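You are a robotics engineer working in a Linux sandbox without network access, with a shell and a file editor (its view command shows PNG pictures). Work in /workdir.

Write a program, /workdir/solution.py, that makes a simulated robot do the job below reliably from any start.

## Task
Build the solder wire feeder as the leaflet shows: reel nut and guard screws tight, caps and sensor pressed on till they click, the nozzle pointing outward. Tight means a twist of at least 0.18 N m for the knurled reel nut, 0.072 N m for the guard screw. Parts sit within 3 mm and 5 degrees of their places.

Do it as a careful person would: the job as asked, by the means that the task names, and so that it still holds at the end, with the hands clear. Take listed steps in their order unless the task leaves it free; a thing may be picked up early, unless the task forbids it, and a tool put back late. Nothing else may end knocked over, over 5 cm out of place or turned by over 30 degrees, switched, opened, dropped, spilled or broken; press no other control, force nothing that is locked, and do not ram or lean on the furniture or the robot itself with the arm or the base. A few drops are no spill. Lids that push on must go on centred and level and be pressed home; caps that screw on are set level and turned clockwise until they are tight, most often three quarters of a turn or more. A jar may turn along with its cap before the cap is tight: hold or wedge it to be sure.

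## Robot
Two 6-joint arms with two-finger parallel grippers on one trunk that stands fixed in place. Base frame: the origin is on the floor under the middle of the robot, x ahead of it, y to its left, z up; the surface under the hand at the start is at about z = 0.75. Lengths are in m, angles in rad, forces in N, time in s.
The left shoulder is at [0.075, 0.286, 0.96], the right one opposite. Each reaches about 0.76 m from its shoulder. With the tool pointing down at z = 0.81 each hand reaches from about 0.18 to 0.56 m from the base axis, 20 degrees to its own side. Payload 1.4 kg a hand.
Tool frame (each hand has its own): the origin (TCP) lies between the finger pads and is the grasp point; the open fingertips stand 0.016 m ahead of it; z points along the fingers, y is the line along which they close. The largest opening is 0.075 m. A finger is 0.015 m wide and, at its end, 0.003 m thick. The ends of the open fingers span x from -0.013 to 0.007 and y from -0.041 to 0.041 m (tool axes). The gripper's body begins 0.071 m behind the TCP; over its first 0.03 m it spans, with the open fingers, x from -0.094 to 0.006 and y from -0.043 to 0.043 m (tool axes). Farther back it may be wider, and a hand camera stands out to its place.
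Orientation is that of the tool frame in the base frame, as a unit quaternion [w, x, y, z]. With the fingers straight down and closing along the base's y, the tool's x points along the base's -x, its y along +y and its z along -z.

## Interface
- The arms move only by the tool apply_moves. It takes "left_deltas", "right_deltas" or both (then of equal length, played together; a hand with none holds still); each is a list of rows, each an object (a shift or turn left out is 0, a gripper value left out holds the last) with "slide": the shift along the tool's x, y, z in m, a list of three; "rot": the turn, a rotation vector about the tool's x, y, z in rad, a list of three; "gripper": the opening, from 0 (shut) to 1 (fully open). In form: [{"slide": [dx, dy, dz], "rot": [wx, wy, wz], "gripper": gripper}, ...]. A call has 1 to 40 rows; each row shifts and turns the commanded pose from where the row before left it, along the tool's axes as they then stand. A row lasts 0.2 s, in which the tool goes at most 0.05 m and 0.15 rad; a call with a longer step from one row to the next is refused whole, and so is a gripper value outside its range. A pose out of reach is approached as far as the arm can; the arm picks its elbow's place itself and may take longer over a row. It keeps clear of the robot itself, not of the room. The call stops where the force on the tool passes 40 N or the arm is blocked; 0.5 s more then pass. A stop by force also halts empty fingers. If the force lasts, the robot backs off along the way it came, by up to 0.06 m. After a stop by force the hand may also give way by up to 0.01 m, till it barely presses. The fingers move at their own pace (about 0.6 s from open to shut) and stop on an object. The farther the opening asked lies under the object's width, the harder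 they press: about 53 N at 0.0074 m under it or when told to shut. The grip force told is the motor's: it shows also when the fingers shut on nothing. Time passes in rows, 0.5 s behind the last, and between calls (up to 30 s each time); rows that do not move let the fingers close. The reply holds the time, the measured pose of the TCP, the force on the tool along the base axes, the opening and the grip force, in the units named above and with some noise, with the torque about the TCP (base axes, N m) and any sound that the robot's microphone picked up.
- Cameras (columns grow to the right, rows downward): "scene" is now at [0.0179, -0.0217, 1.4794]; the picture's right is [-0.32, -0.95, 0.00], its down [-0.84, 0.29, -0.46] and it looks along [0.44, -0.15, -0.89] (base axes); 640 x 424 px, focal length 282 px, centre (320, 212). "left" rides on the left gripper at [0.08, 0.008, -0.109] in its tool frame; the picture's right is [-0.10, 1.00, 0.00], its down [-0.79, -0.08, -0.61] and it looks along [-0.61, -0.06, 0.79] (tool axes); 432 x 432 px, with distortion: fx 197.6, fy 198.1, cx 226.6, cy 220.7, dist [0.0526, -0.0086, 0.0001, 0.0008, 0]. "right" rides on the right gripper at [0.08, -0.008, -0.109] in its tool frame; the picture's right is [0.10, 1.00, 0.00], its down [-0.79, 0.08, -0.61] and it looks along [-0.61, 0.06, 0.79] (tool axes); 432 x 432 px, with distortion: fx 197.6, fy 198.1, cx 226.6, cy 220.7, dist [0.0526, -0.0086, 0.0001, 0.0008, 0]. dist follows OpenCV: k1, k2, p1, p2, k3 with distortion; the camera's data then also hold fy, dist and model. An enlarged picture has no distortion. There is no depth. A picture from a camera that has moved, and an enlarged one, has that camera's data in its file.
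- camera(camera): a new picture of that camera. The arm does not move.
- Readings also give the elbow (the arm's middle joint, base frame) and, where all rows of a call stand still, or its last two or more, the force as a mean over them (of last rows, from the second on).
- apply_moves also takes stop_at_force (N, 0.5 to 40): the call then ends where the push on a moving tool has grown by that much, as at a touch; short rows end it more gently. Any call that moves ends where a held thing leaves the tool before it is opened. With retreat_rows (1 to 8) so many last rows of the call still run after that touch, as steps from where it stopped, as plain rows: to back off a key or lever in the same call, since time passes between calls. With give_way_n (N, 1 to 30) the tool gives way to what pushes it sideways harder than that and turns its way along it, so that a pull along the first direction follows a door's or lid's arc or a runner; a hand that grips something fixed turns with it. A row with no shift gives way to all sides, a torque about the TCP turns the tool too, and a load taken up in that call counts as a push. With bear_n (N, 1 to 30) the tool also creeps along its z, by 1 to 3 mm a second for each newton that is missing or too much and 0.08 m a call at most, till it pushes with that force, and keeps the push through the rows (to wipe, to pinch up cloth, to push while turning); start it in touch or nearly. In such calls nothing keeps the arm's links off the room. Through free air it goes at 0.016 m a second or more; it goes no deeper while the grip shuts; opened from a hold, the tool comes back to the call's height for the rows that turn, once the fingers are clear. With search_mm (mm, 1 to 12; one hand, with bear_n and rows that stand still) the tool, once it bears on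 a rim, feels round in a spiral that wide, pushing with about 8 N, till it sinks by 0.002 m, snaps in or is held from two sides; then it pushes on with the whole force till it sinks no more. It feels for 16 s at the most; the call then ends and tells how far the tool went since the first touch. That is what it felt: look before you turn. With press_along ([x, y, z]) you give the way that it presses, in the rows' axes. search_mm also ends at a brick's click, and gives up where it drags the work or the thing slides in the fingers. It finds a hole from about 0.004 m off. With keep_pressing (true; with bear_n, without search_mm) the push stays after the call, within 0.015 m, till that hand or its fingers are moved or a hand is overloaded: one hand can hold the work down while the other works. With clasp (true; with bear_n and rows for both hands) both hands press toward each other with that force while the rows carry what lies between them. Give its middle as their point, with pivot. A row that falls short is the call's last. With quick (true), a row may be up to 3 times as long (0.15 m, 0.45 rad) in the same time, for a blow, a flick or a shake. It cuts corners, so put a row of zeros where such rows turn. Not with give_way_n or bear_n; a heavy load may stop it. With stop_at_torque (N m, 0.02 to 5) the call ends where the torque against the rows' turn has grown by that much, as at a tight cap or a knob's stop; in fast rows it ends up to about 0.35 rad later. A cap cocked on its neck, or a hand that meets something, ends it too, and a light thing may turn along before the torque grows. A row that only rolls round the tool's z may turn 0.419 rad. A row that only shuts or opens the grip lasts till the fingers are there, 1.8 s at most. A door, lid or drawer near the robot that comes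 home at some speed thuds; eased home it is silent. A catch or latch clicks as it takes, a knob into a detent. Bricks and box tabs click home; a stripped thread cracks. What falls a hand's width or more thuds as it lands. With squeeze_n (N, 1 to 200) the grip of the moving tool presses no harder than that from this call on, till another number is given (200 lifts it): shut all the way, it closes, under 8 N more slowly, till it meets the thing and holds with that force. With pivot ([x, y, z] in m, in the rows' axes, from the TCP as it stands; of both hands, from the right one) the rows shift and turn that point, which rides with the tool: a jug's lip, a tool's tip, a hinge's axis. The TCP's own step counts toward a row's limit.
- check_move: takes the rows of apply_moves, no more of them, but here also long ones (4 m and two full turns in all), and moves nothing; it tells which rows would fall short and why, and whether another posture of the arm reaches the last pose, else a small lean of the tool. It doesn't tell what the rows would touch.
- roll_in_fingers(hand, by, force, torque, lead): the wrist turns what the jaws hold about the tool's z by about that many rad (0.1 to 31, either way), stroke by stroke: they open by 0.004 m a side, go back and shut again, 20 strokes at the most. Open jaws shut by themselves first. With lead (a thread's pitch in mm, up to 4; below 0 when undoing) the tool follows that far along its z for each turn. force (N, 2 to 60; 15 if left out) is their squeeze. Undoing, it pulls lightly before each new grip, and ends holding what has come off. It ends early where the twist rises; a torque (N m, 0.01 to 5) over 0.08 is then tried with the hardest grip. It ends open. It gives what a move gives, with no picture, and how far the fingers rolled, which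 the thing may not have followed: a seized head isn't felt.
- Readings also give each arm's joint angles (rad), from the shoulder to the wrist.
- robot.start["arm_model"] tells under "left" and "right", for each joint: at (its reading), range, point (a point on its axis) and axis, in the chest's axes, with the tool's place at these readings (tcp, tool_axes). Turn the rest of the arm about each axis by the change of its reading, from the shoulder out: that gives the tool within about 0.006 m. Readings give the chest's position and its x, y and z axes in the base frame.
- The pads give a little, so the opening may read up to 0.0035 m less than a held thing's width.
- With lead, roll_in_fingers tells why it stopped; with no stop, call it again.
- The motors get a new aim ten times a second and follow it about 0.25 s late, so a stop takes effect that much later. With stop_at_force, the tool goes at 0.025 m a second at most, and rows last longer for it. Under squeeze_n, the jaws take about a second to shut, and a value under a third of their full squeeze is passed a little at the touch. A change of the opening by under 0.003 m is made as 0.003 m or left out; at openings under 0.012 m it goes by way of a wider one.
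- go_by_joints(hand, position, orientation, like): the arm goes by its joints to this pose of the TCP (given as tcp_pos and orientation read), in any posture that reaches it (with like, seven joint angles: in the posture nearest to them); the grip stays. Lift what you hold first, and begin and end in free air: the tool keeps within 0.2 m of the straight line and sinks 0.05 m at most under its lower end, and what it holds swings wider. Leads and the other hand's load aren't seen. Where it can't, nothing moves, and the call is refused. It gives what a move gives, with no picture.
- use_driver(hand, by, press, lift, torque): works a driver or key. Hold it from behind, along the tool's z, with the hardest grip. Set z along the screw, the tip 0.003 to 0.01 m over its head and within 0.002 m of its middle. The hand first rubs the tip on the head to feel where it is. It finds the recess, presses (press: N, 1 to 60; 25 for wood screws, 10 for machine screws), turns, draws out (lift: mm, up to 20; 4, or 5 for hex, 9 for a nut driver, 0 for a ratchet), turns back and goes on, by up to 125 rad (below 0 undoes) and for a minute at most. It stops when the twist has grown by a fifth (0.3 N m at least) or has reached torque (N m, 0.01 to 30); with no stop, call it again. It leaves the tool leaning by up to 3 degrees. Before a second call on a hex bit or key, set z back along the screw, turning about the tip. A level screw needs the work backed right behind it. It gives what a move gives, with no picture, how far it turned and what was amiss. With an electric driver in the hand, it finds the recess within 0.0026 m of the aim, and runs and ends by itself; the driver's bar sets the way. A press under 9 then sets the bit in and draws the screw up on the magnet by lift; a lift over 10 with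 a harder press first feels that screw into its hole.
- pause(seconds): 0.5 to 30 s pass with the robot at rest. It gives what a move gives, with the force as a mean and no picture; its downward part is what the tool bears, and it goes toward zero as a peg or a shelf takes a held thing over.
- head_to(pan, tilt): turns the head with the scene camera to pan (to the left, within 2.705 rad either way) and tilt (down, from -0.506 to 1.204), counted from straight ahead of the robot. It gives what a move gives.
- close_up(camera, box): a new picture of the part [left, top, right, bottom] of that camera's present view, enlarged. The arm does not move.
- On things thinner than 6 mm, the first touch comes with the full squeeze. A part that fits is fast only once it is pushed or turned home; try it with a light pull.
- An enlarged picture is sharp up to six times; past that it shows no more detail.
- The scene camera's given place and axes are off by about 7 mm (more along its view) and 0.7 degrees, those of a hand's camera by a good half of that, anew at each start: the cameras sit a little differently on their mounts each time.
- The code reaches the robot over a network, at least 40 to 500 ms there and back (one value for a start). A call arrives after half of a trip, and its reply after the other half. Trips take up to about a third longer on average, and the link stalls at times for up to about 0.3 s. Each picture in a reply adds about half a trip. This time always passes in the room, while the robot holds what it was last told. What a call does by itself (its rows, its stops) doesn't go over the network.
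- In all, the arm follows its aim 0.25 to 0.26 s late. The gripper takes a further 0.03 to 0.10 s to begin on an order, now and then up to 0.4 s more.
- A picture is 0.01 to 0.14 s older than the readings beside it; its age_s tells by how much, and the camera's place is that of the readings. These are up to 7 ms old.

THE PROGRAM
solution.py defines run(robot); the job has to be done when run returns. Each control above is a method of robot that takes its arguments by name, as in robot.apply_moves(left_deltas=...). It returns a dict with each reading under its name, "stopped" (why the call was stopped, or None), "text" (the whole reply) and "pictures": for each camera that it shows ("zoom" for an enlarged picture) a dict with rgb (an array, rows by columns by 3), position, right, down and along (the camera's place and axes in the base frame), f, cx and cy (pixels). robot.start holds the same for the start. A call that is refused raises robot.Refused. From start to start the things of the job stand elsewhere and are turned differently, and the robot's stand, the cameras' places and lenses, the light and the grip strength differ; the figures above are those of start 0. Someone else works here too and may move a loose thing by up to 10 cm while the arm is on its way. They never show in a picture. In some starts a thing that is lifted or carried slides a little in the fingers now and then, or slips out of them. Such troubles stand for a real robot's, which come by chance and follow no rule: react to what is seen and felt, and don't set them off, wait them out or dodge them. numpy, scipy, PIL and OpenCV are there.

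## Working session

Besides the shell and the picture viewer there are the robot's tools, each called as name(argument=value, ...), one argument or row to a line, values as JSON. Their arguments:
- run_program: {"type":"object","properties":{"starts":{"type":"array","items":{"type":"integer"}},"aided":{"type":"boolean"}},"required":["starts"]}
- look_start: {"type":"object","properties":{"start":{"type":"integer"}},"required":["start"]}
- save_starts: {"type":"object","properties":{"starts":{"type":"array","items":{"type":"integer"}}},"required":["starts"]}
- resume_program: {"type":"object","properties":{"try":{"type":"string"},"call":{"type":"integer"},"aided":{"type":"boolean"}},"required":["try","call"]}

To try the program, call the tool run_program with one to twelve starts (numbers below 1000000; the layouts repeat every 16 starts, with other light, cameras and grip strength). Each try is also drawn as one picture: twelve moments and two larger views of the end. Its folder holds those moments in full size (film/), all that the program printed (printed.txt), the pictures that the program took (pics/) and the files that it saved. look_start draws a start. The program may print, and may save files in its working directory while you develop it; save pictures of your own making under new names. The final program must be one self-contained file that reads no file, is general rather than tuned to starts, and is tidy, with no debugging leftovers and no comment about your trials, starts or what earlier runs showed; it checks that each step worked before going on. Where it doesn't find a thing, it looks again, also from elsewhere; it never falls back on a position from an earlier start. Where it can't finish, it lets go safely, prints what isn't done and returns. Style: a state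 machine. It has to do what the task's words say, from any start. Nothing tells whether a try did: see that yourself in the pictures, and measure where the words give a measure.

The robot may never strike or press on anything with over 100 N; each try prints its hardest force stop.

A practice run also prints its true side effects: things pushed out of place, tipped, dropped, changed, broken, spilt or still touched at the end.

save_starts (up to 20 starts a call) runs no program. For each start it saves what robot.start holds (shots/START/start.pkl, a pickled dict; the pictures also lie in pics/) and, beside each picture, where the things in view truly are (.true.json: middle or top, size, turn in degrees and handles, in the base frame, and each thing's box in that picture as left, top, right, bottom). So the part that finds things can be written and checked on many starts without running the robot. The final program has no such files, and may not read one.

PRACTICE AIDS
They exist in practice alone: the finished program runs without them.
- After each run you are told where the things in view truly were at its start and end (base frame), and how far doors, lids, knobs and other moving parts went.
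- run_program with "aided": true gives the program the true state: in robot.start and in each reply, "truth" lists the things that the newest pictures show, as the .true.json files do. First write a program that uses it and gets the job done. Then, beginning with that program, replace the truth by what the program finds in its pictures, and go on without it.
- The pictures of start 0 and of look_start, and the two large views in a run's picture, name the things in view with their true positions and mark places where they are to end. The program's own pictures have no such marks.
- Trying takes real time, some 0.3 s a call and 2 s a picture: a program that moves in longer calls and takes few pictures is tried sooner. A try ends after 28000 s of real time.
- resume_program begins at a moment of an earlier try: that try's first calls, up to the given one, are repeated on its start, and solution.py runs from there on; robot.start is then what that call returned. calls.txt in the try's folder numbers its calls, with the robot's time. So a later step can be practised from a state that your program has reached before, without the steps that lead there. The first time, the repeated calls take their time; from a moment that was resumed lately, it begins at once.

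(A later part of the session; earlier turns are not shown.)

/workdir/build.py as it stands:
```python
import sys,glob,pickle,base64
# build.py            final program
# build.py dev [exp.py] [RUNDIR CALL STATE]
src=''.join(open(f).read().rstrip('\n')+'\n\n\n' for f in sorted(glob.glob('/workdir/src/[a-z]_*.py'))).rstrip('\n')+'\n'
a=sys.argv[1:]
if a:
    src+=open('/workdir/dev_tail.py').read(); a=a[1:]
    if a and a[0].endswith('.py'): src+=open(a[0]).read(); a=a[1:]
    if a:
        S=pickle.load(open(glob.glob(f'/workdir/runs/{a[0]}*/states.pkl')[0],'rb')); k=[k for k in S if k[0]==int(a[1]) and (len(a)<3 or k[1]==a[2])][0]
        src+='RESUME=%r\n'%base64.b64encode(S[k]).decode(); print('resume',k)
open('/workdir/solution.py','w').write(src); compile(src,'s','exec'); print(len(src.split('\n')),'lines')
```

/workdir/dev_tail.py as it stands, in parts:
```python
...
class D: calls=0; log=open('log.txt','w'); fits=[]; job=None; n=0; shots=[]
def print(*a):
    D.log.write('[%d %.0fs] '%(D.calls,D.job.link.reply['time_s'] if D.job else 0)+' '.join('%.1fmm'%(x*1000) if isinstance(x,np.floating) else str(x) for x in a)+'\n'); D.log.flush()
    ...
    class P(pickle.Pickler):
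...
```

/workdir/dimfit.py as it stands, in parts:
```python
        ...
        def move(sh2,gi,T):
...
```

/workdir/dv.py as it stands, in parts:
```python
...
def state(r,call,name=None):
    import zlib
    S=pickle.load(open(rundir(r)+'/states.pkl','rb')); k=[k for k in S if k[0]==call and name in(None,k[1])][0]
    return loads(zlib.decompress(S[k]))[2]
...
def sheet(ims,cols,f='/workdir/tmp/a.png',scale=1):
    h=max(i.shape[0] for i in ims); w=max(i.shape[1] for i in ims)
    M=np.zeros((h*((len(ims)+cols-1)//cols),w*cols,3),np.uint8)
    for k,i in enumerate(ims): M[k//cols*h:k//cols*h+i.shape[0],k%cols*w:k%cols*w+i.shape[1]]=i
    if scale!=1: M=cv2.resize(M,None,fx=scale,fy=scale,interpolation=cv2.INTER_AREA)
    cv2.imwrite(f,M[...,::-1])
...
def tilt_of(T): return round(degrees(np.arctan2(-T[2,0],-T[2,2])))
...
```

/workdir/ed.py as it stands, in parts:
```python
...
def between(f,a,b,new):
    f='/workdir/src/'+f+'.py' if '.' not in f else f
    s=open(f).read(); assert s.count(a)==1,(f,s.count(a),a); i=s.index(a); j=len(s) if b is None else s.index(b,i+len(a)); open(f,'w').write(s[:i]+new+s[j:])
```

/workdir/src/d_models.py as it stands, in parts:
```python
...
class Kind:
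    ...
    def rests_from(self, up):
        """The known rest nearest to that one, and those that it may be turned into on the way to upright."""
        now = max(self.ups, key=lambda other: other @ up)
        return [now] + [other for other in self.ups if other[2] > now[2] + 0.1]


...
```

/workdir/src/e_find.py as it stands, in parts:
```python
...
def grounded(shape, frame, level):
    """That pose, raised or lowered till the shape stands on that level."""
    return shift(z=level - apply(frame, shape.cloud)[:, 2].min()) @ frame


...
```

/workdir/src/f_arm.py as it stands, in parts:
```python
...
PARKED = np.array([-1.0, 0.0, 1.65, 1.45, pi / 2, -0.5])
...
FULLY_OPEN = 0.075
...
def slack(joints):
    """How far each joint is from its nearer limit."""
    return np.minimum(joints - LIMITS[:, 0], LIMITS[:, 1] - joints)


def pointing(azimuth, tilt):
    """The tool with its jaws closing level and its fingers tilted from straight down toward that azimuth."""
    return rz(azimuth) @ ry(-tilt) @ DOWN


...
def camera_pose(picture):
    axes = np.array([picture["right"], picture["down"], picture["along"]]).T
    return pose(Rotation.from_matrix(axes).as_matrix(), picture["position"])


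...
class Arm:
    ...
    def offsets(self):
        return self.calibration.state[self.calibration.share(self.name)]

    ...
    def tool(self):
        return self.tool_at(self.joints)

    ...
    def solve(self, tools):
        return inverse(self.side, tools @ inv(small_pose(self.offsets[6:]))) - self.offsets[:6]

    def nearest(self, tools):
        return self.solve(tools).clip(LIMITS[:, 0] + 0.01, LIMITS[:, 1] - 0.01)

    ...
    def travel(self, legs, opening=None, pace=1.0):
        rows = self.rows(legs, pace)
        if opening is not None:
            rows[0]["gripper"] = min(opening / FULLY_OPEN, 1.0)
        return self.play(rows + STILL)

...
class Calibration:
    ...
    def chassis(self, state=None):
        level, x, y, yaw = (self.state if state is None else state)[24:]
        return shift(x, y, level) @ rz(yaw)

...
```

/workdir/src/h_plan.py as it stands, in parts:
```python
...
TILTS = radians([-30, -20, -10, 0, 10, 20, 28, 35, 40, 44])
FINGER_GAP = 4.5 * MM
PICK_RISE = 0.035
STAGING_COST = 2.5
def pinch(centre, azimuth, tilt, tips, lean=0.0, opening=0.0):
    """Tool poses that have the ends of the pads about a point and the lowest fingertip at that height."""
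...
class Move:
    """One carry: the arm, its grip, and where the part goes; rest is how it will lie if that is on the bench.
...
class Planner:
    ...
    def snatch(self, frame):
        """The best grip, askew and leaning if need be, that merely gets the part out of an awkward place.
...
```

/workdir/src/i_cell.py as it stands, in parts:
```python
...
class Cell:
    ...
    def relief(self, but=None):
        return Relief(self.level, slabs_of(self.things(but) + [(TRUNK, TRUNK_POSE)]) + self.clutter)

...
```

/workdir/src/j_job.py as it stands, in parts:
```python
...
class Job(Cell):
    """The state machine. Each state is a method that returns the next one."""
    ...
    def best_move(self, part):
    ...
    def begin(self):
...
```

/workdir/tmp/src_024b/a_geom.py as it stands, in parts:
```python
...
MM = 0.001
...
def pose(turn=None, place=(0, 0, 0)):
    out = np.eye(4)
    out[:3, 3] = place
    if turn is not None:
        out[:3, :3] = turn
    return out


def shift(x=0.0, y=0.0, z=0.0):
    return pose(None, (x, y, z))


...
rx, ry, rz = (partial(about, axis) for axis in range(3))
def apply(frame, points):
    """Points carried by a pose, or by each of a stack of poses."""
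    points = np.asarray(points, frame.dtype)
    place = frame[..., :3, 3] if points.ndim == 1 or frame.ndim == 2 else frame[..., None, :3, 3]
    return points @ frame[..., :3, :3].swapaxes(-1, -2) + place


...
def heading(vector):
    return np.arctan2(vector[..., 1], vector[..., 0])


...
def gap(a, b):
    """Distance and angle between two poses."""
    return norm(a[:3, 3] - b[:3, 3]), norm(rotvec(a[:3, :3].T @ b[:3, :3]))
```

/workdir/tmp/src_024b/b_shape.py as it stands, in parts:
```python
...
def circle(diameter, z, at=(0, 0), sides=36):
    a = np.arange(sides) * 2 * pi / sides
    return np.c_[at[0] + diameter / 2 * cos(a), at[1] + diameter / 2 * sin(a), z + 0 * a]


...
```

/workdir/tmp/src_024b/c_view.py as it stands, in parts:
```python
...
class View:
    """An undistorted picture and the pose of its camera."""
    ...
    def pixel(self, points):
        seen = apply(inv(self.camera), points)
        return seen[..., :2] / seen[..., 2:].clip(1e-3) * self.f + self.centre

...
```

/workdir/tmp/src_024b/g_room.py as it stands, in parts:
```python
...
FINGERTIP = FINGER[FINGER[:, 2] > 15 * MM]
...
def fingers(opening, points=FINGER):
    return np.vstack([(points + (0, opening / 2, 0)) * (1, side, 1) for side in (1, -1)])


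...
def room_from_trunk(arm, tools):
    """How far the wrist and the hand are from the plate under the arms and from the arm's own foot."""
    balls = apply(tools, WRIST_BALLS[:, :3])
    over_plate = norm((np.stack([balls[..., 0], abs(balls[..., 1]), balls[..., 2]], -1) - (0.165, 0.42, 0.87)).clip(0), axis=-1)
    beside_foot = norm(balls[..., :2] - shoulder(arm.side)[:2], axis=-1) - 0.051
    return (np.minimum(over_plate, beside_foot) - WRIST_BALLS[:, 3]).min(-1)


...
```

```bash
cd /workdir; cat t18.py; echo ------; cat t36.py; echo -----; cat lg.py; cat fast.py; ls runs/033_start64 | head -30
```

```text
from dv import *
import time,sys
W=pickle.load(open('tmp/worlds.pkl','rb')); K={k.name:k for k in KINDS}
class R: start=pickle.load(open('shots/15/start.pkl','rb'))
L=Link(R); arms=[Arm(L,h,Calibration()) for h in SIDES]
def desc(arm,T): 
    q=arm.solve(T); return '%s t%d r%d'%(arm.name[0],round(degrees(np.arctan2(-T[2,0],-T[2,2]))),degrees(q[5]))
if __name__=='__main__':
  for st in map(int,sys.argv[1:]) if sys.argv[1:] else W:
    w=W[st]; C=w['chassis']; loose=[[K[n],T] for n,T in w['parts']]; fixed=[(CHASSIS,C),(TOOL_STAND,w['stand']),(TRUNK,TRUNK_POSE)]; out=[]; done={}; t0=time.time()
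    for step in STEPS:
        if step in done:
            rel=Relief(.75,slabs_of([f for f in fixed if f is not done[step]]+[(k.shape,T) for k,T in loose])+w['clutter'])
            t=max((Turning(a,rel,step.place(C,step.floor)[:3,3],step.kind.holds[0][1],tl) for a,tl in product(arms,TILTS)),key=lambda o:o.worth)
            out.append('turn %s%d t%d'%(t.arm.name[0],degrees(t.span),round(degrees(np.arctan2(-t.tool[2,0],-t.tool[2,2]))))); continue
        c=[p for p in loose if p[0] is step.kind]
        if not c: out.append(step.kind.name+' MISSING'); continue
        p=c[0]; txt=''
        for n in range(4):
            rel=Relief(.75,slabs_of(fixed+[(k.shape,T) for k,T in loose if T is not p[1]])+w['clutter'])
            p[1]=grounded(p[0].shape,p[1],.75); m=Planner(arms,rel,step.kind,step.goals(C),step.rise,free_spots(rel,w['bench'],step.kind.shape.radius)).plan(p[1])
            if m.cost==np.inf: txt+=' NO PLAN'; break
            txt+=' [%.1f %s>%s]'%(m.cost,desc(m.arm,p[1]@m.grip),desc(m.arm,m.goal@m.grip)[2:])
            if m.rest is None: break
            p[1]=m.rest
        loose=[q for q in loose if q is not p]; fixed.append((step.kind.shape,step.place(C,step.release))); done[step]=fixed[-1]
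        if n or m.cost>3 or sys.argv[1:] or step.pitch: out.append(step.kind.name[-6:]+txt)
    print(st,'%.0fs'%(time.time()-t0),'; '.join(out))
------
from t18 import *
for st in (33,34,42):
    w=W[st]; C=w['chassis']; fixed=[(CHASSIS,C),(TOOL_STAND,w['stand']),(TRUNK,TRUNK_POSE)]
    for name,step in (('inlet guide',STEPS[5]),('nozzle',STEPS[6]),('roller cap',STEPS[2]),('guard',STEPS[7]),('pinch roller',STEPS[0]),('guard screw',STEPS[8])):
        k=K[name]; T0=[T for n,T in w['parts'] if n==name][0]
        rel=Relief(.75,slabs_of(fixed+[(K[n].shape,T) for n,T in w['parts'] if T is not T0])+w['clutter'])
        out=[]
        for rest in k.rests[1:]:
            F=shift(*T0[:2,3],.75)@rz(1.)@rest; t0=time.time(); txt=''
            for n in range(4):
                m=Planner(arms,rel,k,step.goals(C),step.rise,free_spots(rel,w['bench'],k.shape.radius)).plan(F)
                if m.cost==np.inf: txt+='NO'; break
                txt+='%.1f>'%m.cost
                if m.rest is None: break
                F=m.rest
            out.append(txt)
        print(st,name,out)
-----
import sys,re,glob
# lg.py RUN [from to]  : full lines in range;  without range: one line per pick
f=glob.glob('/workdir/runs/%s*/log.txt'%sys.argv[1])[0]; L=[l for l in re.sub(r'( \| )?(stops so far|hardest press)[^|\n]*?(?= \||\n)','',open(f).read()).replace('->  | ','-> ').split('\n') if not l.endswith('-> ')]
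def sq(s): return re.sub(r'\[ +','[',re.sub(r' +',' ',s)).replace('-0. ','0 ').replace('. ',' ').replace('.]',']').replace(' ]',']')
if sys.argv[2:]:
    for l in L:
        m=re.match(r'\[(\d+) (\d+)s\]',l)
        if not m or int(sys.argv[2])<=int(m.group(1))<=int(sys.argv[3]): print(sq(re.sub(r'^\[(\d+) \d+s\]',r'\1',l))[:230])
else:
    out=''; n=0
    for l in L:
        m=re.match(r'\[(\d+) (\d+)s\] (.*)',l)
        if not m: out+='\n'+l if l else ''; continue
        c,t,r=m.groups(); w=r.split()
        if n and w[0]!='turned': out+=' (%d strokes %s)'%(n,last); n=0
        if w[0]=='turned': n+=1; last=w[3]
        elif w[0]=='PICK': out+='\n%s %ss %s'%(c,t,re.sub(r'\[.*?\] cost ','',r[5:],count=1).replace('right tilt ','r').replace('left tilt ','l').replace(' mount',''))
        elif w[0]=='FASTEN': out+='\n%s %ss FASTEN'%(c,t)
        elif w[0] in('MISS','LOST','SURVEY','REPLAN','SET_ASIDE','GIVE_UP','DOUBT'): out+=' %s@%s'%(w[0],c)
        elif w[0] in('INSERT','SEARCH'): out+=' '+w[0][0]
        elif w[0]=='TROUBLE' or w[0]=='The': out+=' '+r
        elif w[0]=='seated': out+=(' seat'+w[1]+'/'+re.search(r'\[(.*?)\]',r).group(1).split()[2])*(float(w[1])<.75)
        elif w[0]=='truth-est': out+=' e'+re.findall(r'\[.*?\]',r)[-1]
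        elif w[0]=='truth-seat':
            v=[float(x) for x in re.search(r'\[(.*?)\]',r).group(1).split()]
            if max(map(abs,v))>1.6 or int(w[-3])>2: out+=' TRUE'+r.split('truth-seat')[1]
        elif w[0]=='pull': out+=' pull'+w[-1]
        elif w[0]=='profile': out+=' P'+re.search(r'\[(.*?)\]',r).group(0)
        elif w[0]=='depth': out+=' d'+w[1][:-2]
        elif w[0] in('RETAKE','GONE'): out+=' %s@%s'%(w[0],c)
        elif w[0]=='turning': out+=' '+' '.join(w[1:])
        elif w[0]=='stock' and '[]' not in r: out+=' '+r.split('missing')[1]
        elif 'NOT SEEN' in r: out+=' NOCHASSIS@'+c
        elif w[0] in('lying','held') and float(re.search(r' (\d\.\d\d)',r).group(1))<.6: out+=' %s%s@%s'%(w[0],re.search(r' (\d\.\d\d)',r).group(1),c)
        elif '->' in r: out+=' snap%s'%re.search(r'\d+',r).group() if r.endswith('heard: snap') and 'bear' in r else ' search@'+c if 'search_mm' in r else ' {%s@%s}'%(r.split('->')[1].strip()[:70],c)
    print(sq(out))
FAST=150
calls.txt
film
film.png
log.txt
pics
printed.txt
solution.py
states.pkl
v018.jpg
v020.jpg
v022.jpg
v026.jpg
v028.jpg
v030.jpg
v033.jpg
v046.jpg
v066.jpg
v070.jpg
v096.jpg
v113.jpg
v145.jpg
v151.jpg
v168.jpg
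v171.jpg
v175.jpg
v177.jpg
v186.jpg
v193.jpg
v202.jpg
v203.jpg
```

```bash
cd /workdir; export OMP_NUM_THREADS=1; python lg.py 033_start64 28 75; cat > t50.py <<'E'
from dv import *
import time
job=state('033_start64',30,'pick')
part=job.part
print(part.pose[:3,3]*1000, job.chassis[:3,3]*1000, degrees(heading(job.chassis[:,0])), job.level)
for p in job.loose: print(p.kind.name,p.middle*1000)
P0=part.pose.copy()
for dx in (3,0,-2,-4,-6):
    part.pose=shift(dx*MM)@P0
    t=time.time(); m=job.best_move(part)
    if m.cost<np.inf:
        T=part.pose@m.approach; q=m.arm.solve(T)
        print(dx,'%.1f'%m.cost,m.arm.name,tilt_of(T),degrees(heading(T[:,0])),'q',degrees(q),'slack',degrees(slack(q)),'trunk',room_from_trunk(m.arm,T)*1000,'askew',degrees(gap(m.askew,m.grip)[1]),'tips',(apply(T,fingers(m.opening,FINGERTIP))[:,2].min()-job.level)*1000,m.width,time.time()-t)
    else: print(dx,'inf')
E
python t50.py
```

```text
28 chassis left 0.93 2110 [-0.7 -0.5 -0.4] [-1.3 -1.4 0]
30 chassis left 0.94 2333 [0.4 0.2 -0.4] [-0.1 0.3 -0.1]
30 TAKE_STOCK 
30 cpu 39s
30 stock 14 missing []
30 SEARCH 
30 stock 14 missing []
30 PICK pinch roller [199.5 -193.7 749] cost 11.9 right tilt -13>0 SNATCH 6
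33 lying pinch roller 0.75 [-3.3 -0.9 1.1] [-0.1 0.5 0]
33 DOUBT 
33 SURVEY 
44 TAKE_STOCK 
44 cpu 45s
44 stock 14 missing []
44 SEARCH 
44 stock 14 missing []
44 PICK pinch roller [199.5 -193.7 749] cost 11.9 right tilt -13>0 SNATCH 6
46 lying pinch roller 0.73 [-3.7 -0.7 1.1] [-0.2 0.6 0]
46 DOUBT 
46 SURVEY 
57 TAKE_STOCK 
57 cpu 36s
57 stock 13 missing ['pinch roller']
57 SEARCH 
60 stock 13 missing ['pinch roller']
60 SEARCH 
62 stock 13 missing ['pinch roller']
62 SEARCH 
64 stock 13 missing ['pinch roller']
64 SEARCH 
66 lying pinch roller 0.36 [-1.7 -7.3 0.2] [0 0 84.7]
66 stock 13 missing ['pinch roller']
66 SEARCH 
68 stock 13 missing ['pinch roller']
68 SEARCH 
70 lying pinch roller 0.89 [-1.7 8.5 1.4] [-0.1 0 0]
70 stock 14 missing []
70 SEARCH 
70 stock 14 missing []
70 DOUBT 
70 SURVEY 

[ 199.5 -193.7  749. ] [ 344.9 -158.1  749.4] 57.839569382004235 0.7494096961787983
brake disc [262.6  21.7 752.7]
reel nut [419.6  32.2 756.2]
guard [ 363.3 -512.3  751.7]
nozzle [313.2  87.3 763.1]
collar [510.5 -89.4 753. ]
sensor [506.1  19.6 756.9]
inlet guide [292.8 138.  763. ]
guard screw [ 322.5 -534.1  753.2]
roller cap [ 365.3 -399.5  754.2]
reel [ 508.3 -241.9  766.7]
guard screw [ 340.  -342.3  753.2]
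drive roller [ 203.  -265.8  754.5]
roller cap [ 278.7 -315.   754.3]
pinch roller [ 199.5 -193.7  755. ]
3 inf
0 11.9 right -13 -160.58409361343465 q [ 32.9  24.3 134.3  35.   87.7  15.8] slack [ 93.1  93.7  40.6  52.9  85.7 102.2] trunk 2.029665320980603 askew 6.1610929353213955 tips 4.0441699739046655 0.021 2.4302749633789062
-2 inf
-4 inf
-6 inf
```

View /workdir/start0/pics/000_scene.png

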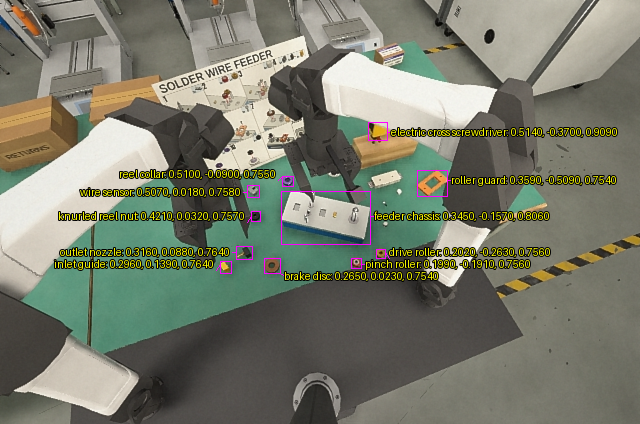

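```bash
cd /workdir; export OMP_NUM_THREADS=1; cp -r src tmp/src_033; cat > tmp/e1.py <<'E'
from ed import *
f='src/h_plan.py'
between(f,'    def snatch(self, frame):','    def mount_as_held','''    def snatch(self, frame):
        """The best grip that merely gets the part out of an awkward place: askew, leaning, or so far to one side
        that a finger sweeps the part in.

        For this the relief has to include the part itself."""
        random, level, moves = np.random.default_rng(len(self.barred)), self.relief.level, [Move(np.inf)]
        closings = self.kind.closings(self.kind.rests_from(frame[2, :3])[0])
        height, count = apply(frame, self.kind.shape.cloud)[:, 2].max() - level, 100000 // len(closings)
        for (rank, line, width, place), spare in product(closings, np.array([-3, 2, 9, 22, 40]) * MM):
            centre, opening = apply(frame, place), min(width + spare + 2 * FINGER_GAP, FULLY_OPEN)
            azimuth = heading(frame[:3, :3] @ line) + random.choice((pi / 2, -pi / 2), count)
            yaw, lean = random.normal(0, (0.4, 0.2), (count, 2)).T
            tilt = random.uniform(TILTS[0] - 0.1, TILTS[-1] + 0.1, count).clip(TILTS[0], TILTS[-1])
            tips = level + 0.8 * MM + 0.6 * height * random.random(count) ** 2
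            aside = random.uniform(-1, 1, count) * max((opening - width) / 2 - FINGER_GAP, 0)
            tools = pinch(centre + aside[:, None] * apply(rz(azimuth + yaw), Y), azimuth + yaw, tilt, tips, lean, opening)
            upper = (tips - level + ((opening + width) / 2 + abs(aside)) * sin(abs(lean))) / height
            toll = 2 * abs(yaw) + 3 * abs(lean) + 6 * upper ** 2 + 40 * abs(aside)
            sound = (upper < 0.62) & (abs(yaw) < 0.8)
            for arm in self.arms:
                cost = np.full(count, np.inf)
                cost[sound] = self.cost(arm, tools[sound], opening, PICK_RISE) + toll[sound]
                k = cost.argmin()
                grip = inv(frame) @ pinch(centre, azimuth[k], tilt[k], tips[k])
                moves.append(Move(cost[k] + 2 * STAGING_COST + 0.3 * rank + 0.5 * (spare < 0), arm, grip, width + spare,
                                  askew=inv(frame) @ tools[k]))
        return min(moves, key=lambda move: move.cost)

''')
E
cat ed.py; PYTHONPATH=. python tmp/e1.py; sed -n 1,94p src/a_geom.py; python t50.py | tail -5
```

```text
def sub(f,a,b):
    f='/workdir/src/'+f+'.py' if '.' not in f else f
    s=open(f).read(); assert s.count(a)==1,(f,s.count(a),a); open(f,'w').write(s.replace(a,b))
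def between(f,a,b,new):
    f='/workdir/src/'+f+'.py' if '.' not in f else f
    s=open(f).read(); assert s.count(a)==1,(f,s.count(a),a); i=s.index(a); j=len(s) if b is None else s.index(b,i+len(a)); open(f,'w').write(s[:i]+new+s[j:])
from collections import Counter
from copy import copy
from functools import cached_property, lru_cache, partial
from itertools import product

import cv2
import numpy as np
from numpy import cos, degrees, pi, radians, sin
from numpy.linalg import inv, norm
from scipy.spatial import ConvexHull
from scipy.spatial.transform import Rotation

MM = 0.001
UP = np.array([0.0, 0.0, 1.0])


# ---------------------------------------------------------------- poses

def rot(vector):
    return cv2.Rodrigues(np.asarray(vector, float))[0]


def rotvec(matrix):
    return Rotation.from_matrix(matrix[:3, :3]).as_rotvec()


def pose(turn=None, place=(0, 0, 0)):
    out = np.eye(4)
    out[:3, 3] = place
    if turn is not None:
        out[:3, :3] = turn
    return out


def shift(x=0.0, y=0.0, z=0.0):
    return pose(None, (x, y, z))


def about(axis, angle):
    """A turn about axis 0, 1 or 2; an array of angles gives a stack of poses."""
    out = np.zeros(np.shape(angle) + (4, 4)) + np.eye(4)
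    i, j = (axis + 1) % 3, (axis + 2) % 3
    out[..., i, i] = out[..., j, j] = cos(angle)
    out[..., j, i], out[..., i, j] = sin(angle), -sin(angle)
    return out


rx, ry, rz = (partial(about, axis) for axis in range(3))


def apply(frame, points):
    """Points carried by a pose, or by each of a stack of poses."""
    points = np.asarray(points, frame.dtype)
    place = frame[..., :3, 3] if points.ndim == 1 or frame.ndim == 2 else frame[..., None, :3, 3]
    return points @ frame[..., :3, :3].swapaxes(-1, -2) + place


def turned(frame, turn, point):
    """A pose turned about a point."""
    return shift(*point) @ turn @ shift(*-np.asarray(point)) @ frame


def unit(vector):
    return vector / (norm(vector, axis=-1, keepdims=True) + 1e-12)


def wrap(angle, period=2 * pi):
    return (angle + period / 2) % period - period / 2


def heading(vector):
    return np.arctan2(vector[..., 1], vector[..., 0])


def angle_between(a, b):
    return np.arccos(np.clip(unit(a) @ unit(b), -1, 1))


def turn_onto(a, b):
    """The least rotation that takes direction a to direction b."""
    axis = np.cross(a, b)
    return rot((unit(axis) if axis.any() else unit(np.cross(a, (1, 0, 0)))) * angle_between(a, b))


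def blend(a, b, share):
    turn = a[:3, :3] @ rot(share * rotvec(a[:3, :3].T @ b[:3, :3]))
    return pose(turn, a[:3, 3] + share * (b[:3, 3] - a[:3, 3]))


def gap(a, b):
    """Distance and angle between two poses."""
    return norm(a[:3, 3] - b[:3, 3]), norm(rotvec(a[:3, :3].T @ b[:3, :3]))


3 10.5 right -13 -153.40477479744112 q [ 32.7  24.3 133.6  35.6  86.3   8.6] slack [ 93.4  93.7  41.4  52.4  84.3 109.4] trunk 4.696955194252839 askew 11.694388346582066 tips 6.68519741947482 0.021 1.942579984664917
0 inf
-2 12.2 right -13 -166.90092933159684 q [ 31.6  24.1 134.6  35.4  87.2  20.7] slack [94.4 93.9 40.4 52.5 85.2 97.3] trunk 3.4275307096623826 askew 4.223466700666936 tips 4.609685470809088 0.021 1.833132266998291
-4 inf
-6 inf
```

```bash
cd /workdir; export OMP_NUM_THREADS=1; cat > t51.py <<'E'
from dv import *
import time
job=state('033_start64',30,'pick')
part=job.part; P0=shift(-4*MM)@part.pose; part.pose=P0
rel=job.relief(); level=job.level; frame=grounded(part.kind.shape,P0,level)
centre=apply(frame,(0,0,7.5*MM)); width=24*MM; height=12*MM
random=np.random.default_rng(0); count=600000
for opening in (30*MM,42*MM,55*MM,75*MM):
  az=random.uniform(-pi,pi,count); lean=random.normal(0,.15,count); tilt=random.uniform(-0.62,.85,count)
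  tips=level+0.8*MM+0.6*height*random.random(count); aside=random.uniform(-1,1,count)*max((opening-width)/2-FINGER_GAP,0)
  upper=(tips-level+((opening+width)/2+abs(aside))*sin(abs(lean)))/height; ok=upper<.62
  az,lean,tilt,tips,aside,upper=[a[ok] for a in (az,lean,tilt,tips,aside,upper)]
  tools=pinch(centre+aside[:,None]*apply(rz(az),Y),az,tilt,tips,lean,opening)
  for arm in job.arms:
    t=time.time(); c=rel.cost(arm,tools,opening,PICK_RISE); good=np.flatnonzero(c<np.inf)
    print('%.0f'%(opening*1000),arm.name,len(tools),len(good),'%.0fs'%(time.time()-t))
    for k in good[np.argsort(c[good])][:3]:
        print('    c %.1f az %d tilt %d lean %d tips %.1f aside %.0f trunk %.0f slack %.0f'%(c[k],degrees(az[k]),degrees(tilt[k]),degrees(lean[k]),(tips[k]-level)*1000,aside[k]*1000,room_from_trunk(arm,tools[k])*1000,degrees(slack(arm.solve(tools[k])).min())))
for a in job.arms: print(degrees(a.offsets[:6]),a.offsets[6:9]*1000)
E
python t51.py
```

```text
30 right 299328 2 1s
    c 4.5 az 13 tilt -13 lean -2 tips 5.3 aside -0 trunk 3 slack 39
    c 4.5 az 13 tilt -13 lean -3 tips 5.0 aside -0 trunk 3 slack 40
30 left 299328 2 1s
    c 5.6 az 13 tilt -13 lean -3 tips 5.0 aside -0 trunk 3 slack 23
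    c 5.7 az 13 tilt -13 lean -2 tips 5.3 aside -0 trunk 3 slack 20
42 right 246929 0 1s
42 left 246929 0 1s
55 right 202110 0 1s
55 left 202110 0 0s
75 right 157792 0 0s
75 left 157792 0 0s
[ 1.1  0.1  0.3 -0.7  2.4 -1.5] [-2.2 -0.1 -1.9]
[-1.3  0.4  0.2  2.6 -1.2  2. ] [-1.5 -0.   0.3]
```

```bash
cd /workdir; ls runs | tr '\n' ' '; d=$(ls -d runs/020*|head -1); ls $d; tail -c 3500 $d/solution.py; head -c 5000 $d/printed.txt; head -c 3000 $d/log.txt
```

```text
002_start1 003_start1 004_start1 005_start1 006_start6 006_start8 007_start13 008_start13 009_start15 009_start31 010_start32 010_start33 010_start34 010_start35 010_start36 010_start37 010_start38 010_start39 011_start40 011_start41 011_start42 011_start43 011_start44 011_start45 011_start46 011_start47 012_start13 013_start13 014_start13 015_start13 016_start13 017_start13 018_start13 019_start32 020_start32 021_start49 021_start50 021_start58 021_start60 022_start49 023_start49 023_start50 023_start58 023_start60 024_start48 024_start51 024_start52 024_start53 025_start53 026_start53 027_start52 028_start51 029_start51 030_start53 031_start52 032_start53 033_start64 033_start67 033_start68 033_start69 calls.txt
cm.pkl
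film
film.png
log.txt
pics
printed.txt
solution.py
hted
_settle=Arm.settle
def _settled(self,goal,*a,**k):
    c=D.calls; r=_settle(self,goal,*a,**k); (r and D.calls-c<4) or print('   settle',D.calls-c,r,delta(self.tool,goal)); return r
Arm.settle=_settled
def tilt_of(T): return round(degrees(np.arctan2(-T[2,0],-T[2,2])))
RESUME=None; SKIP=True; D.troubles=[]
Link.clicks=0
def hook(job,state): return state
def run(robot):
    if RESUME:
        D.calls,name,job=loads(zlib.decompress(base64.b64decode(RESUME)),robot); job.link.reply={**job.link.reply,**robot.start}; state=getattr(job,name)
    else: job=Job(robot); state=job.begin
    D.job=job; states={}; t0=time.time()
    try:
        while state:
            state=hook(job,state)
            if not state: break
            name=state.__name__; txt=''
            if name=='pick': m=job.move; txt='%s %s cost %.1f %s tilt %d>%d %s'%(job.part.kind.name,job.part.pose[:3,3]*1000,m.cost,m.arm.name,tilt_of(job.part.pose@m.grip),tilt_of(m.goal@m.grip),'mount' if m.rest is None else 'stage %s'%(m.rest[:2,3]*1000))
            if name not in('stroke','choose'): print(name.upper(),txt)
            if getattr(job,'picture',None) is None:
                keep=job.link.reply; job.link.reply={k:v for k,v in keep.items() if k not in('pictures','truth','arm_model')}; states[D.calls,name]=zlib.compress(dumps((D.calls,name,job),robot)); job.link.reply=keep
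            state=job.advance(state)
            if state and state.__name__=='give_up': print('TROUBLE',job.trouble); D.troubles.append(str(job.trouble))
            if state and state.__name__=='finish' and job.trouble and SKIP and job.todo and len(D.troubles)<4 and job.hiding is not None:
                job.trouble=None; s=job.todo.pop(0); job.todo=[t for t in job.todo if t is not s]; state=job.choose
            if name in('take_stock','search'): print('   stock',len(job.loose),'missing',[k.name for k in job.missing()])
    except Exception as e:
        print(traceback.format_exc()); _print('ERROR',repr(e))
    finally:
        open('views.pkl','wb').write(dumps(D.shots)); pickle.dump(states,open('states.pkl','wb'))
        _print(D.troubles,'left',len(job.todo),'calls',D.calls,'sim %.0fs real %.0fs'%(job.link.reply['time_s'],time.time()-t0))
def run(robot):
    job=Job(robot); D.job=job
    rows = {arm.name + "_deltas": arm.rows([np.linspace(arm.joints, PARKED, 30)]) for arm in job.arms}
    count = max(map(len, rows.values()))
    job.link("apply_moves", **{key: some + [{}] * (count - len(some)) for key, some in rows.items()})
    out=[]
    for a in job.arms:
        a.aim=a.read
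        top=shift(.27,-.19 if a.name=='right' else -.1,.98)@pointing(0 if a.name=='right' else -.9,0)
        a.travel([np.linspace(a.joints,a.nearest(top),20)])
        for tilt in (-30,-20,-10,0,10,20,35):
            for az in (range(-100,141,20) if a.name=='right' else range(-160,61,20)):
                T=pinch(np.array([.1993,-.1904,.7575]),radians(az),radians(tilt),.7525)
                if slack(a.solve(T)).min()<0.02: continue
                rows=[]; cur=a.aim
                for G in [shift(z=h)@T for h in (.14,.1,.08,.06,.04,.03,.02,.01,0)]:
                    s=inv(cur)@G; cur=G; rows.append({"slide":s[:3,3].tolist(),"rot":rotvec(s).tolist()})
                r=robot.check_move(**{a.name+'_deltas':rows})
                out.append((a.name,tilt,az,float(room_from_trunk(a,T[None])[0]),r['text']))
        a.travel([np.linspace(a.joints,PARKED,20)])
    pickle.dump(out,open('cm.pkl','wb')); _print(len(out))
123
[5 67s]    apply_moves {} -> left hand out of reach, approached as far as the arm can: row 1 (row 1: joint 4 at its end (1 is at the shoulder); short by 0.022 m and 0.017 rad)
```

```bash
cd /workdir; grep -rhi "clear of\|itself\|leant on\|out of reach" runs/*/log.txt runs/*/printed.txt 2>/dev/null | sed 's/[0-9.-]\+/N/g' | cut -c1-330 | sort | uniq -c | sort -rn | head -20
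```

```text
     34 [N Ns]    apply_moves {} N> the right forearm leant on something, up to N N | hardest press of base, trunk or arm so far: N N | stops so far: N, the hardest at N N
     10 [N Ns]    apply_moves {} N> the right forearm leant on something, up to N N | hardest press of base, trunk or arm so far: N N | stops so far: N, the hardest at N N | stopped in row N (right hand): the arm was blocked (forearm on something outside)
      6 [N Ns]    apply_moves {} N> None left hand out of reach, approached as far as the arm can: row N (row N: the arm would meet the robot's body; short by N m and N rad) | left joints allow a turn about the tool's z of: [N, N]
      5 [N Ns]    apply_moves {'bear_n': N, 'search_mm': N} N> the right tool went since the first touch: [N, N, N] | the right forearm leant on something, up to N N | hardest press of base, trunk or arm so far: N N | stops so far: N, the hardest at N N | stopped in row N (right hand): it sank and bears again, or is held from two sides
      3 [N Ns]    apply_moves {} N> None right hand out of reach, approached as far as the arm can: row N (row N: the arm would meet the robot's body; short by N m and N rad) | right joints allow a turn about the tool's z of: [N, N]
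      1 [N Ns]    apply_moves {} N> left hand out of reach, approached as far as the arm can: row N (row N: joint N at its end (N is at the shoulder); short by N m and N rad)
      1 [N Ns]    apply_moves {} N> None the right forearm leant on something, up to N N
      1 [N Ns]    apply_moves {'bear_n': N, 'search_mm': N} N> the right tool went since the first touch: [N, N, N] | the right forearm leant on something, up to N N | hardest press of base, trunk or arm so far: N N | stops so far: N, the hardest at N N | stopped in row N (right hand): the arm was blocked (forearm on something outside)
      1 [N Ns]    apply_moves {'bear_n': N, 'search_mm': N} N> the right tool went since the first touch: [N, N, N] | the right forearm leant on something, up to N N | hardest press of base, trunk or arm so far: N N | stops so far: N, the hardest at N N
```

```bash
cd /workdir; export OMP_NUM_THREADS=1; cat > t52.py <<'E'
from dv import *
import re
out=pickle.load(open('runs/020_start32/cm.pkl','rb'))
print(out[3][4][:600])
for name,tilt,az,room,text in out:
    T=pinch(np.array([.1993,-.1904,.7575]),radians(az),radians(tilt),.7525)
    rows=re.findall(r'row (\d+): ([^;]*); short by ([\d.]+) m and ([\d.]+)',text)
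    last=[r for r in rows if r[0]=='9']
    if room>-0.03: print(name[0],tilt,az,'room %.0f'%(room*1000),'first',rows[0][0] if rows else '-', rows[-1][1][-12:] if rows else '', rows[-1][2:] if rows else '',end=' | ')
E
python t52.py; grep -h "would meet" runs/*/log.txt | cut -c1-220; grep -l "would meet" runs/*/log.txt
```

```text
every row is in reach
r -30 -60 room -13 first 2 robot's body ('0.008', '0.0') | r -30 -40 room 16 first -   | r -30 -20 room 26 first -   | r -30 0 room 28 first -   | r -30 20 room 26 first -   | r -30 40 room 16 first -   | r -30 60 room -13 first 2 robot's body ('0.008', '0.0') | r -20 -60 room -22 first 2 robot's body ('0.006', '0.0') | r -20 -40 room 2 first -   | r -20 -20 room 17 first -   | r -20 0 room 19 first -   | r -20 20 room 17 first -   | r -20 40 room 2 first -   | r -20 60 room -22 first 2 robot's body ('0.006', '0.0') | r -10 -40 room -13 first 5 robot's body ('0.008', '0.0') | r -10 -20 room -1 first -   | r -10 0 room 3 first -   | r -10 20 room -1 first -   | r -10 40 room -13 first 5 robot's body ('0.009', '0.0') | r 0 -40 room -27 first 4 robot's body ('0.009', '0.0') | r 0 -20 room -20 first -   | r 0 0 room -17 first -   | r 0 20 room -20 first -   | r 0 40 room -27 first 4 robot's body ('0.01', '0.0') | l -30 20 room 26 first 1 he shoulder) ('0.101', '1.379') | l -30 40 room 16 first 1 he shoulder) ('0.101', '1.693') | l -20 20 room 17 first 1 he shoulder) ('0.103', '1.326') | l -20 40 room 2 first 1 he shoulder) ('0.102', '1.658') | l -10 20 room -1 first 1 he shoulder) ('0.104', '1.274') | l -10 40 room -13 first 1 he shoulder) ('0.104', '1.606') | l 0 0 room -17 first 1 he shoulder) ('0.106', '0.908') | l 0 20 room -20 first 1 he shoulder) ('0.105', '1.257') | l 0 40 room -27 first 1 he shoulder) ('0.105', '1.588')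 | l 35 -160 room -21 first 1 he shoulder) ('0.014', '0.262') | l 35 -140 room -28 first 4 robot's body ('0.01', '0.0') | [151 287s]    apply_moves {} -> None left hand out of reach, approached as far as the arm can: row 20 (row 20: the arm would meet the robot's body; short by 0.011 m and 0.0 rad) | left joints allow a turn about the tool'
[153 289s]    apply_moves {} -> None left hand out of reach, approached as far as the arm can: row 1 (row 1: the arm would meet the robot's body; short by 0.015 m and 0.017 rad) | left joints allow a turn about the tool'
[154 290s]    apply_moves {} -> None left hand out of reach, approached as far as the arm can: row 1 (row 1: the arm would meet the robot's body; short by 0.016 m and 0.017 rad) | left joints allow a turn about the tool'
[155 292s]    apply_moves {} -> None left hand out of reach, approached as far as the arm can: row 3 (row 3: the arm would meet the robot's body; short by 0.003 m and 0.0 rad) | left joints allow a turn about the tool's 
[172 333s]    apply_moves {} -> None left hand out of reach, approached as far as the arm can: row 31 (row 31: the arm would meet the robot's body; short by 0.018 m and 0.035 rad) | left joints allow a turn about the too
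[174 344s]    apply_moves {} -> None right hand out of reach, approached as far as the arm can: row 13 (row 13: the arm would meet the robot's body; short by 0.035 m and 0.105 rad) | right joints allow a turn about the t
[176 355s]    apply_moves {} -> None left hand out of reach, approached as far as the arm can: row 31 (row 31: the arm would meet the robot's body; short by 0.019 m and 0.035 rad) | left joints allow a turn about the too
[178 364s]    apply_moves {} -> None right hand out of reach, approached as far as the arm can: row 13 (row 13: the arm would meet the robot's body; short by 0.039 m and 0.105 rad) | right joints allow a turn about the t
[179 366s]    apply_moves {} -> None right hand out of reach, approached as far as the arm can: row 1 (row 1: the arm would meet the robot's body; short by 0.004 m and 0.07 rad) | right joints allow a turn about the tool
runs/013_start13/log.txt
```

```bash
cd /workdir; export OMP_NUM_THREADS=1; ls runs/033_start64/pics | head -50 | tr '\n' ' '; ls shots | tr '\n' ' '; ls shots/15 shots/15/pics; cat t9.py | head -30
```

```text
000_left.json 000_left.png 000_right.json 000_right.png 000_scene.json 000_scene.png 003_zoom.json 003_zoom.png 004_zoom.json 004_zoom.png 005_zoom.json 005_zoom.png 007_zoom.json 007_zoom.png 008_scene.json 008_scene.png 009_zoom.json 009_zoom.png 010_zoom.json 010_zoom.png 011_zoom.json 011_zoom.png 012_zoom.json 012_zoom.png 013_zoom.json 013_zoom.png 014_zoom.json 014_zoom.png 015_zoom.json 015_zoom.png 016_zoom.json 016_zoom.png 017_zoom.json 017_zoom.png 020_zoom.json 020_zoom.png 023_zoom.json 023_zoom.png 025_zoom.json 025_zoom.png 031_zoom.json 031_zoom.png 034_zoom.json 034_zoom.png 036_zoom.json 036_zoom.png 040_zoom.json 040_zoom.png 043_scene.json 043_scene.png 0 1 10 11 12 13 14 15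 2 3 4 5 6 7 8 9 shots/15:
pics
start.pkl

shots/15/pics:
000_left.json
000_left.png
000_left.true.json
000_right.json
000_right.png
000_right.true.json
000_scene.json
000_scene.png
000_scene.true.json
from dv import *
def survey(st):
    S=pickle.load(open(glob.glob(f'runs/*_start{st}/shots.pkl')[-1],'rb'))
    t=[s['pic'] for s in S if s['tag']=='tile']
    big=np.vstack([np.hstack([p['rgb'] for p in t[3*j:3*j+3]]) for j in range(3)])
    return S,t,dict(t[0],rgb=big)
if __name__=='__main__':
    S,t,big=survey(32)
    for p in [S[0]['pic']]+t: print(p['f'],p['cx'],p['cy'],p['along'],p['position'],p['rgb'].mean((0,1)))
    ims=[]
    for st in range(32,48):
        S,t,big=survey(st); v=view_of(big)
        X,Y=np.meshgrid(np.arange(.9,.05,-.002),np.arange(.6,-.75,-.002),indexing='ij')
        px=np.float32(v.pixel(np.dstack([X,Y,X*0+.75])))
        im=cv2.remap(v.rgb,px,None,cv2.INTER_LINEAR); cv2.putText(im,str(st),(5,20),0,.7,(255,0,0),2); ims.append(im)
    sheet(ims[:9],3); sheet(ims[9:],3,'tmp/b.png')
```

```bash
cd /workdir; export OMP_NUM_THREADS=1; cat > exp.py <<'E'
def run(robot):
    job=Job(robot); D.job=job; job.begin(); P=[]
    def keep(r,k): P.append({**r['pictures'][k]})
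    job.link("head_to",pan=0,tilt=1.2); keep(job.link("camera",camera="scene"),'scene')
    for box in ([400,230,560,336],[80,230,240,336]): keep(job.link("close_up",camera="scene",box=box),'zoom')
    for a in job.arms:
        for T in (shift(.33,-.2*a.side,.95)@pointing(a.side*2.2,0.45),shift(.3,-.1*a.side,.9)@pointing(a.side*2.6,0.6)):
            print(slack(a.solve(T)))
            a.travel([np.linspace(a.joints,a.nearest(shift(z=.06)@T),20)]); 
            r=job.link("close_up",camera=a.name,box=[16,16,416,416]); P.append({**r['pictures']['zoom'],'cam':a.tool@a.mount})
        a.travel([np.linspace(a.joints,PARKED,20)])
    pickle.dump(P,open('plate.pkl','wb'))
E
python build.py dev exp.py
```

```text
2479 lines
```

run_program(
  starts=[64],
)

```text
start 64: the program ran to its end; ended at 35 s after 20 calls; force stops 0; side effects: none; picture: runs/034_start64/film.png
truly, at the start (base frame, m): feeder chassis middle [0.345, -0.157, 0.806], turned 57.0 degrees; brake disc middle [0.265, 0.023, 0.754], turned 34.0 degrees; solder wire reel middle [0.506, -0.242, 0.768], turned 106.0 degrees; reel collar middle [0.51, -0.09, 0.755], turned -80.0 degrees; drive roller middle [0.202, -0.263, 0.756], turned 149.0 degrees; pinch roller middle [0.199, -0.191, 0.756], turned 81.0 degrees; inlet guide middle [0.296, 0.139, 0.764], turned -72.0 degrees; outlet nozzle middle [0.316, 0.088, 0.764], turned 99.0 degrees; roller guard middle [0.359, -0.509, 0.754], turned -161.0 degrees; knurled reel nut middle [0.421, 0.032, 0.757], turned 78.0 degrees; roller cap middle [0.277, -0.313, 0.755], turned 87.0 degrees; roller cap middle [0.362, -0.398, 0.755], turned 100.0 degrees; wire sensor middle [0.507, 0.018, 0.758], turned 120.0 degrees; guard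 screw middle [0.318, -0.531, 0.753], turned 127.0 degrees; guard screw middle [0.338, -0.341, 0.753], turned 145.0 degrees; electric cross screwdriver middle [0.514, -0.37, 0.909], turned -90.0 degrees
truly, at the end (base frame, m): feeder chassis middle [0.345, -0.157, 0.806], turned 57.0 degrees; brake disc middle [0.265, 0.023, 0.754], turned 34.0 degrees; solder wire reel middle [0.506, -0.242, 0.768], turned 106.0 degrees; reel collar middle [0.51, -0.09, 0.755], turned -80.0 degrees; drive roller middle [0.202, -0.263, 0.756], turned 149.0 degrees; pinch roller middle [0.199, -0.191, 0.756], turned 81.0 degrees; inlet guide middle [0.296, 0.139, 0.764], turned -72.0 degrees; outlet nozzle middle [0.316, 0.088, 0.764], turned 99.0 degrees; roller guard middle [0.359, -0.509, 0.754], turned -161.0 degrees; knurled reel nut middle [0.421, 0.032, 0.757], turned 78.0 degrees; roller cap middle [0.277, -0.313, 0.755], turned 87.0 degrees; roller cap middle [0.362, -0.398, 0.755], turned 100.0 degrees; wire sensor middle [0.507, 0.018, 0.758], turned 120.0 degrees; guard screw middle [0.318, -0.531, 0.753], turned 127.0 degrees; guard screw middle [0.338, -0.341, 0.753], turned 145.0 degrees; cross screwdriver middle [0.515, -0.453, 0.851], turned -90.0 degrees
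```

```bash
cd /workdir; export OMP_NUM_THREADS=1; cat > t53.py <<'E'
from dv import *
P=pickle.load(open('runs/034_start64/plate.pkl','rb')); ims=[]
for p in P:
    v=View(p,p.get('cam',camera_pose(p))); im=np.uint8(255*(p['rgb']/255.)**.6).copy()
    for z,c in ((.89,(255,0,0)),(.86,(0,255,255))):
        for L in (np.linspace((.155,-.4,z),(.155,.4,z),200),circle(0.1,z,(.06,-.3),60),circle(0.1,z,(.06,.3),60),np.linspace((.155,-.4,z),(-.1,-.4,z),50)):
            s=apply(inv(v.camera),L); 
            for q in v.pixel(L[s[:,2]>.03]): cv2.circle(im,tuple(np.int32(q.clip(-999,9999))),1,c,-1)
    ims.append(im)
sheet(ims[:3],3); sheet(ims[3:],4,'tmp/b.png')
a,b=cv2.imread('tmp/a.png'),cv2.imread('tmp/b.png'); M=np.zeros((a.shape[0]+b.shape[0],1920,3),np.uint8); M[:a.shape[0]]=a; M[a.shape[0]:,:b.shape[1]]=b; cv2.imwrite('tmp/a.png',M)
E
python t53.py; cat runs/034_start64/log.txt
```

```text
[10 7s] [1.4 1.7 1.3 0.1 1.1 0.1]
[12 13s] [ 1.7  1.7  1.3  0.2  1.  -0.1]
[15 21s] [1.4 1.7 1.3 0.1 1.1 0.1]
[17 26s] [ 1.7  1.7  1.3  0.2  1.  -0.1]
```

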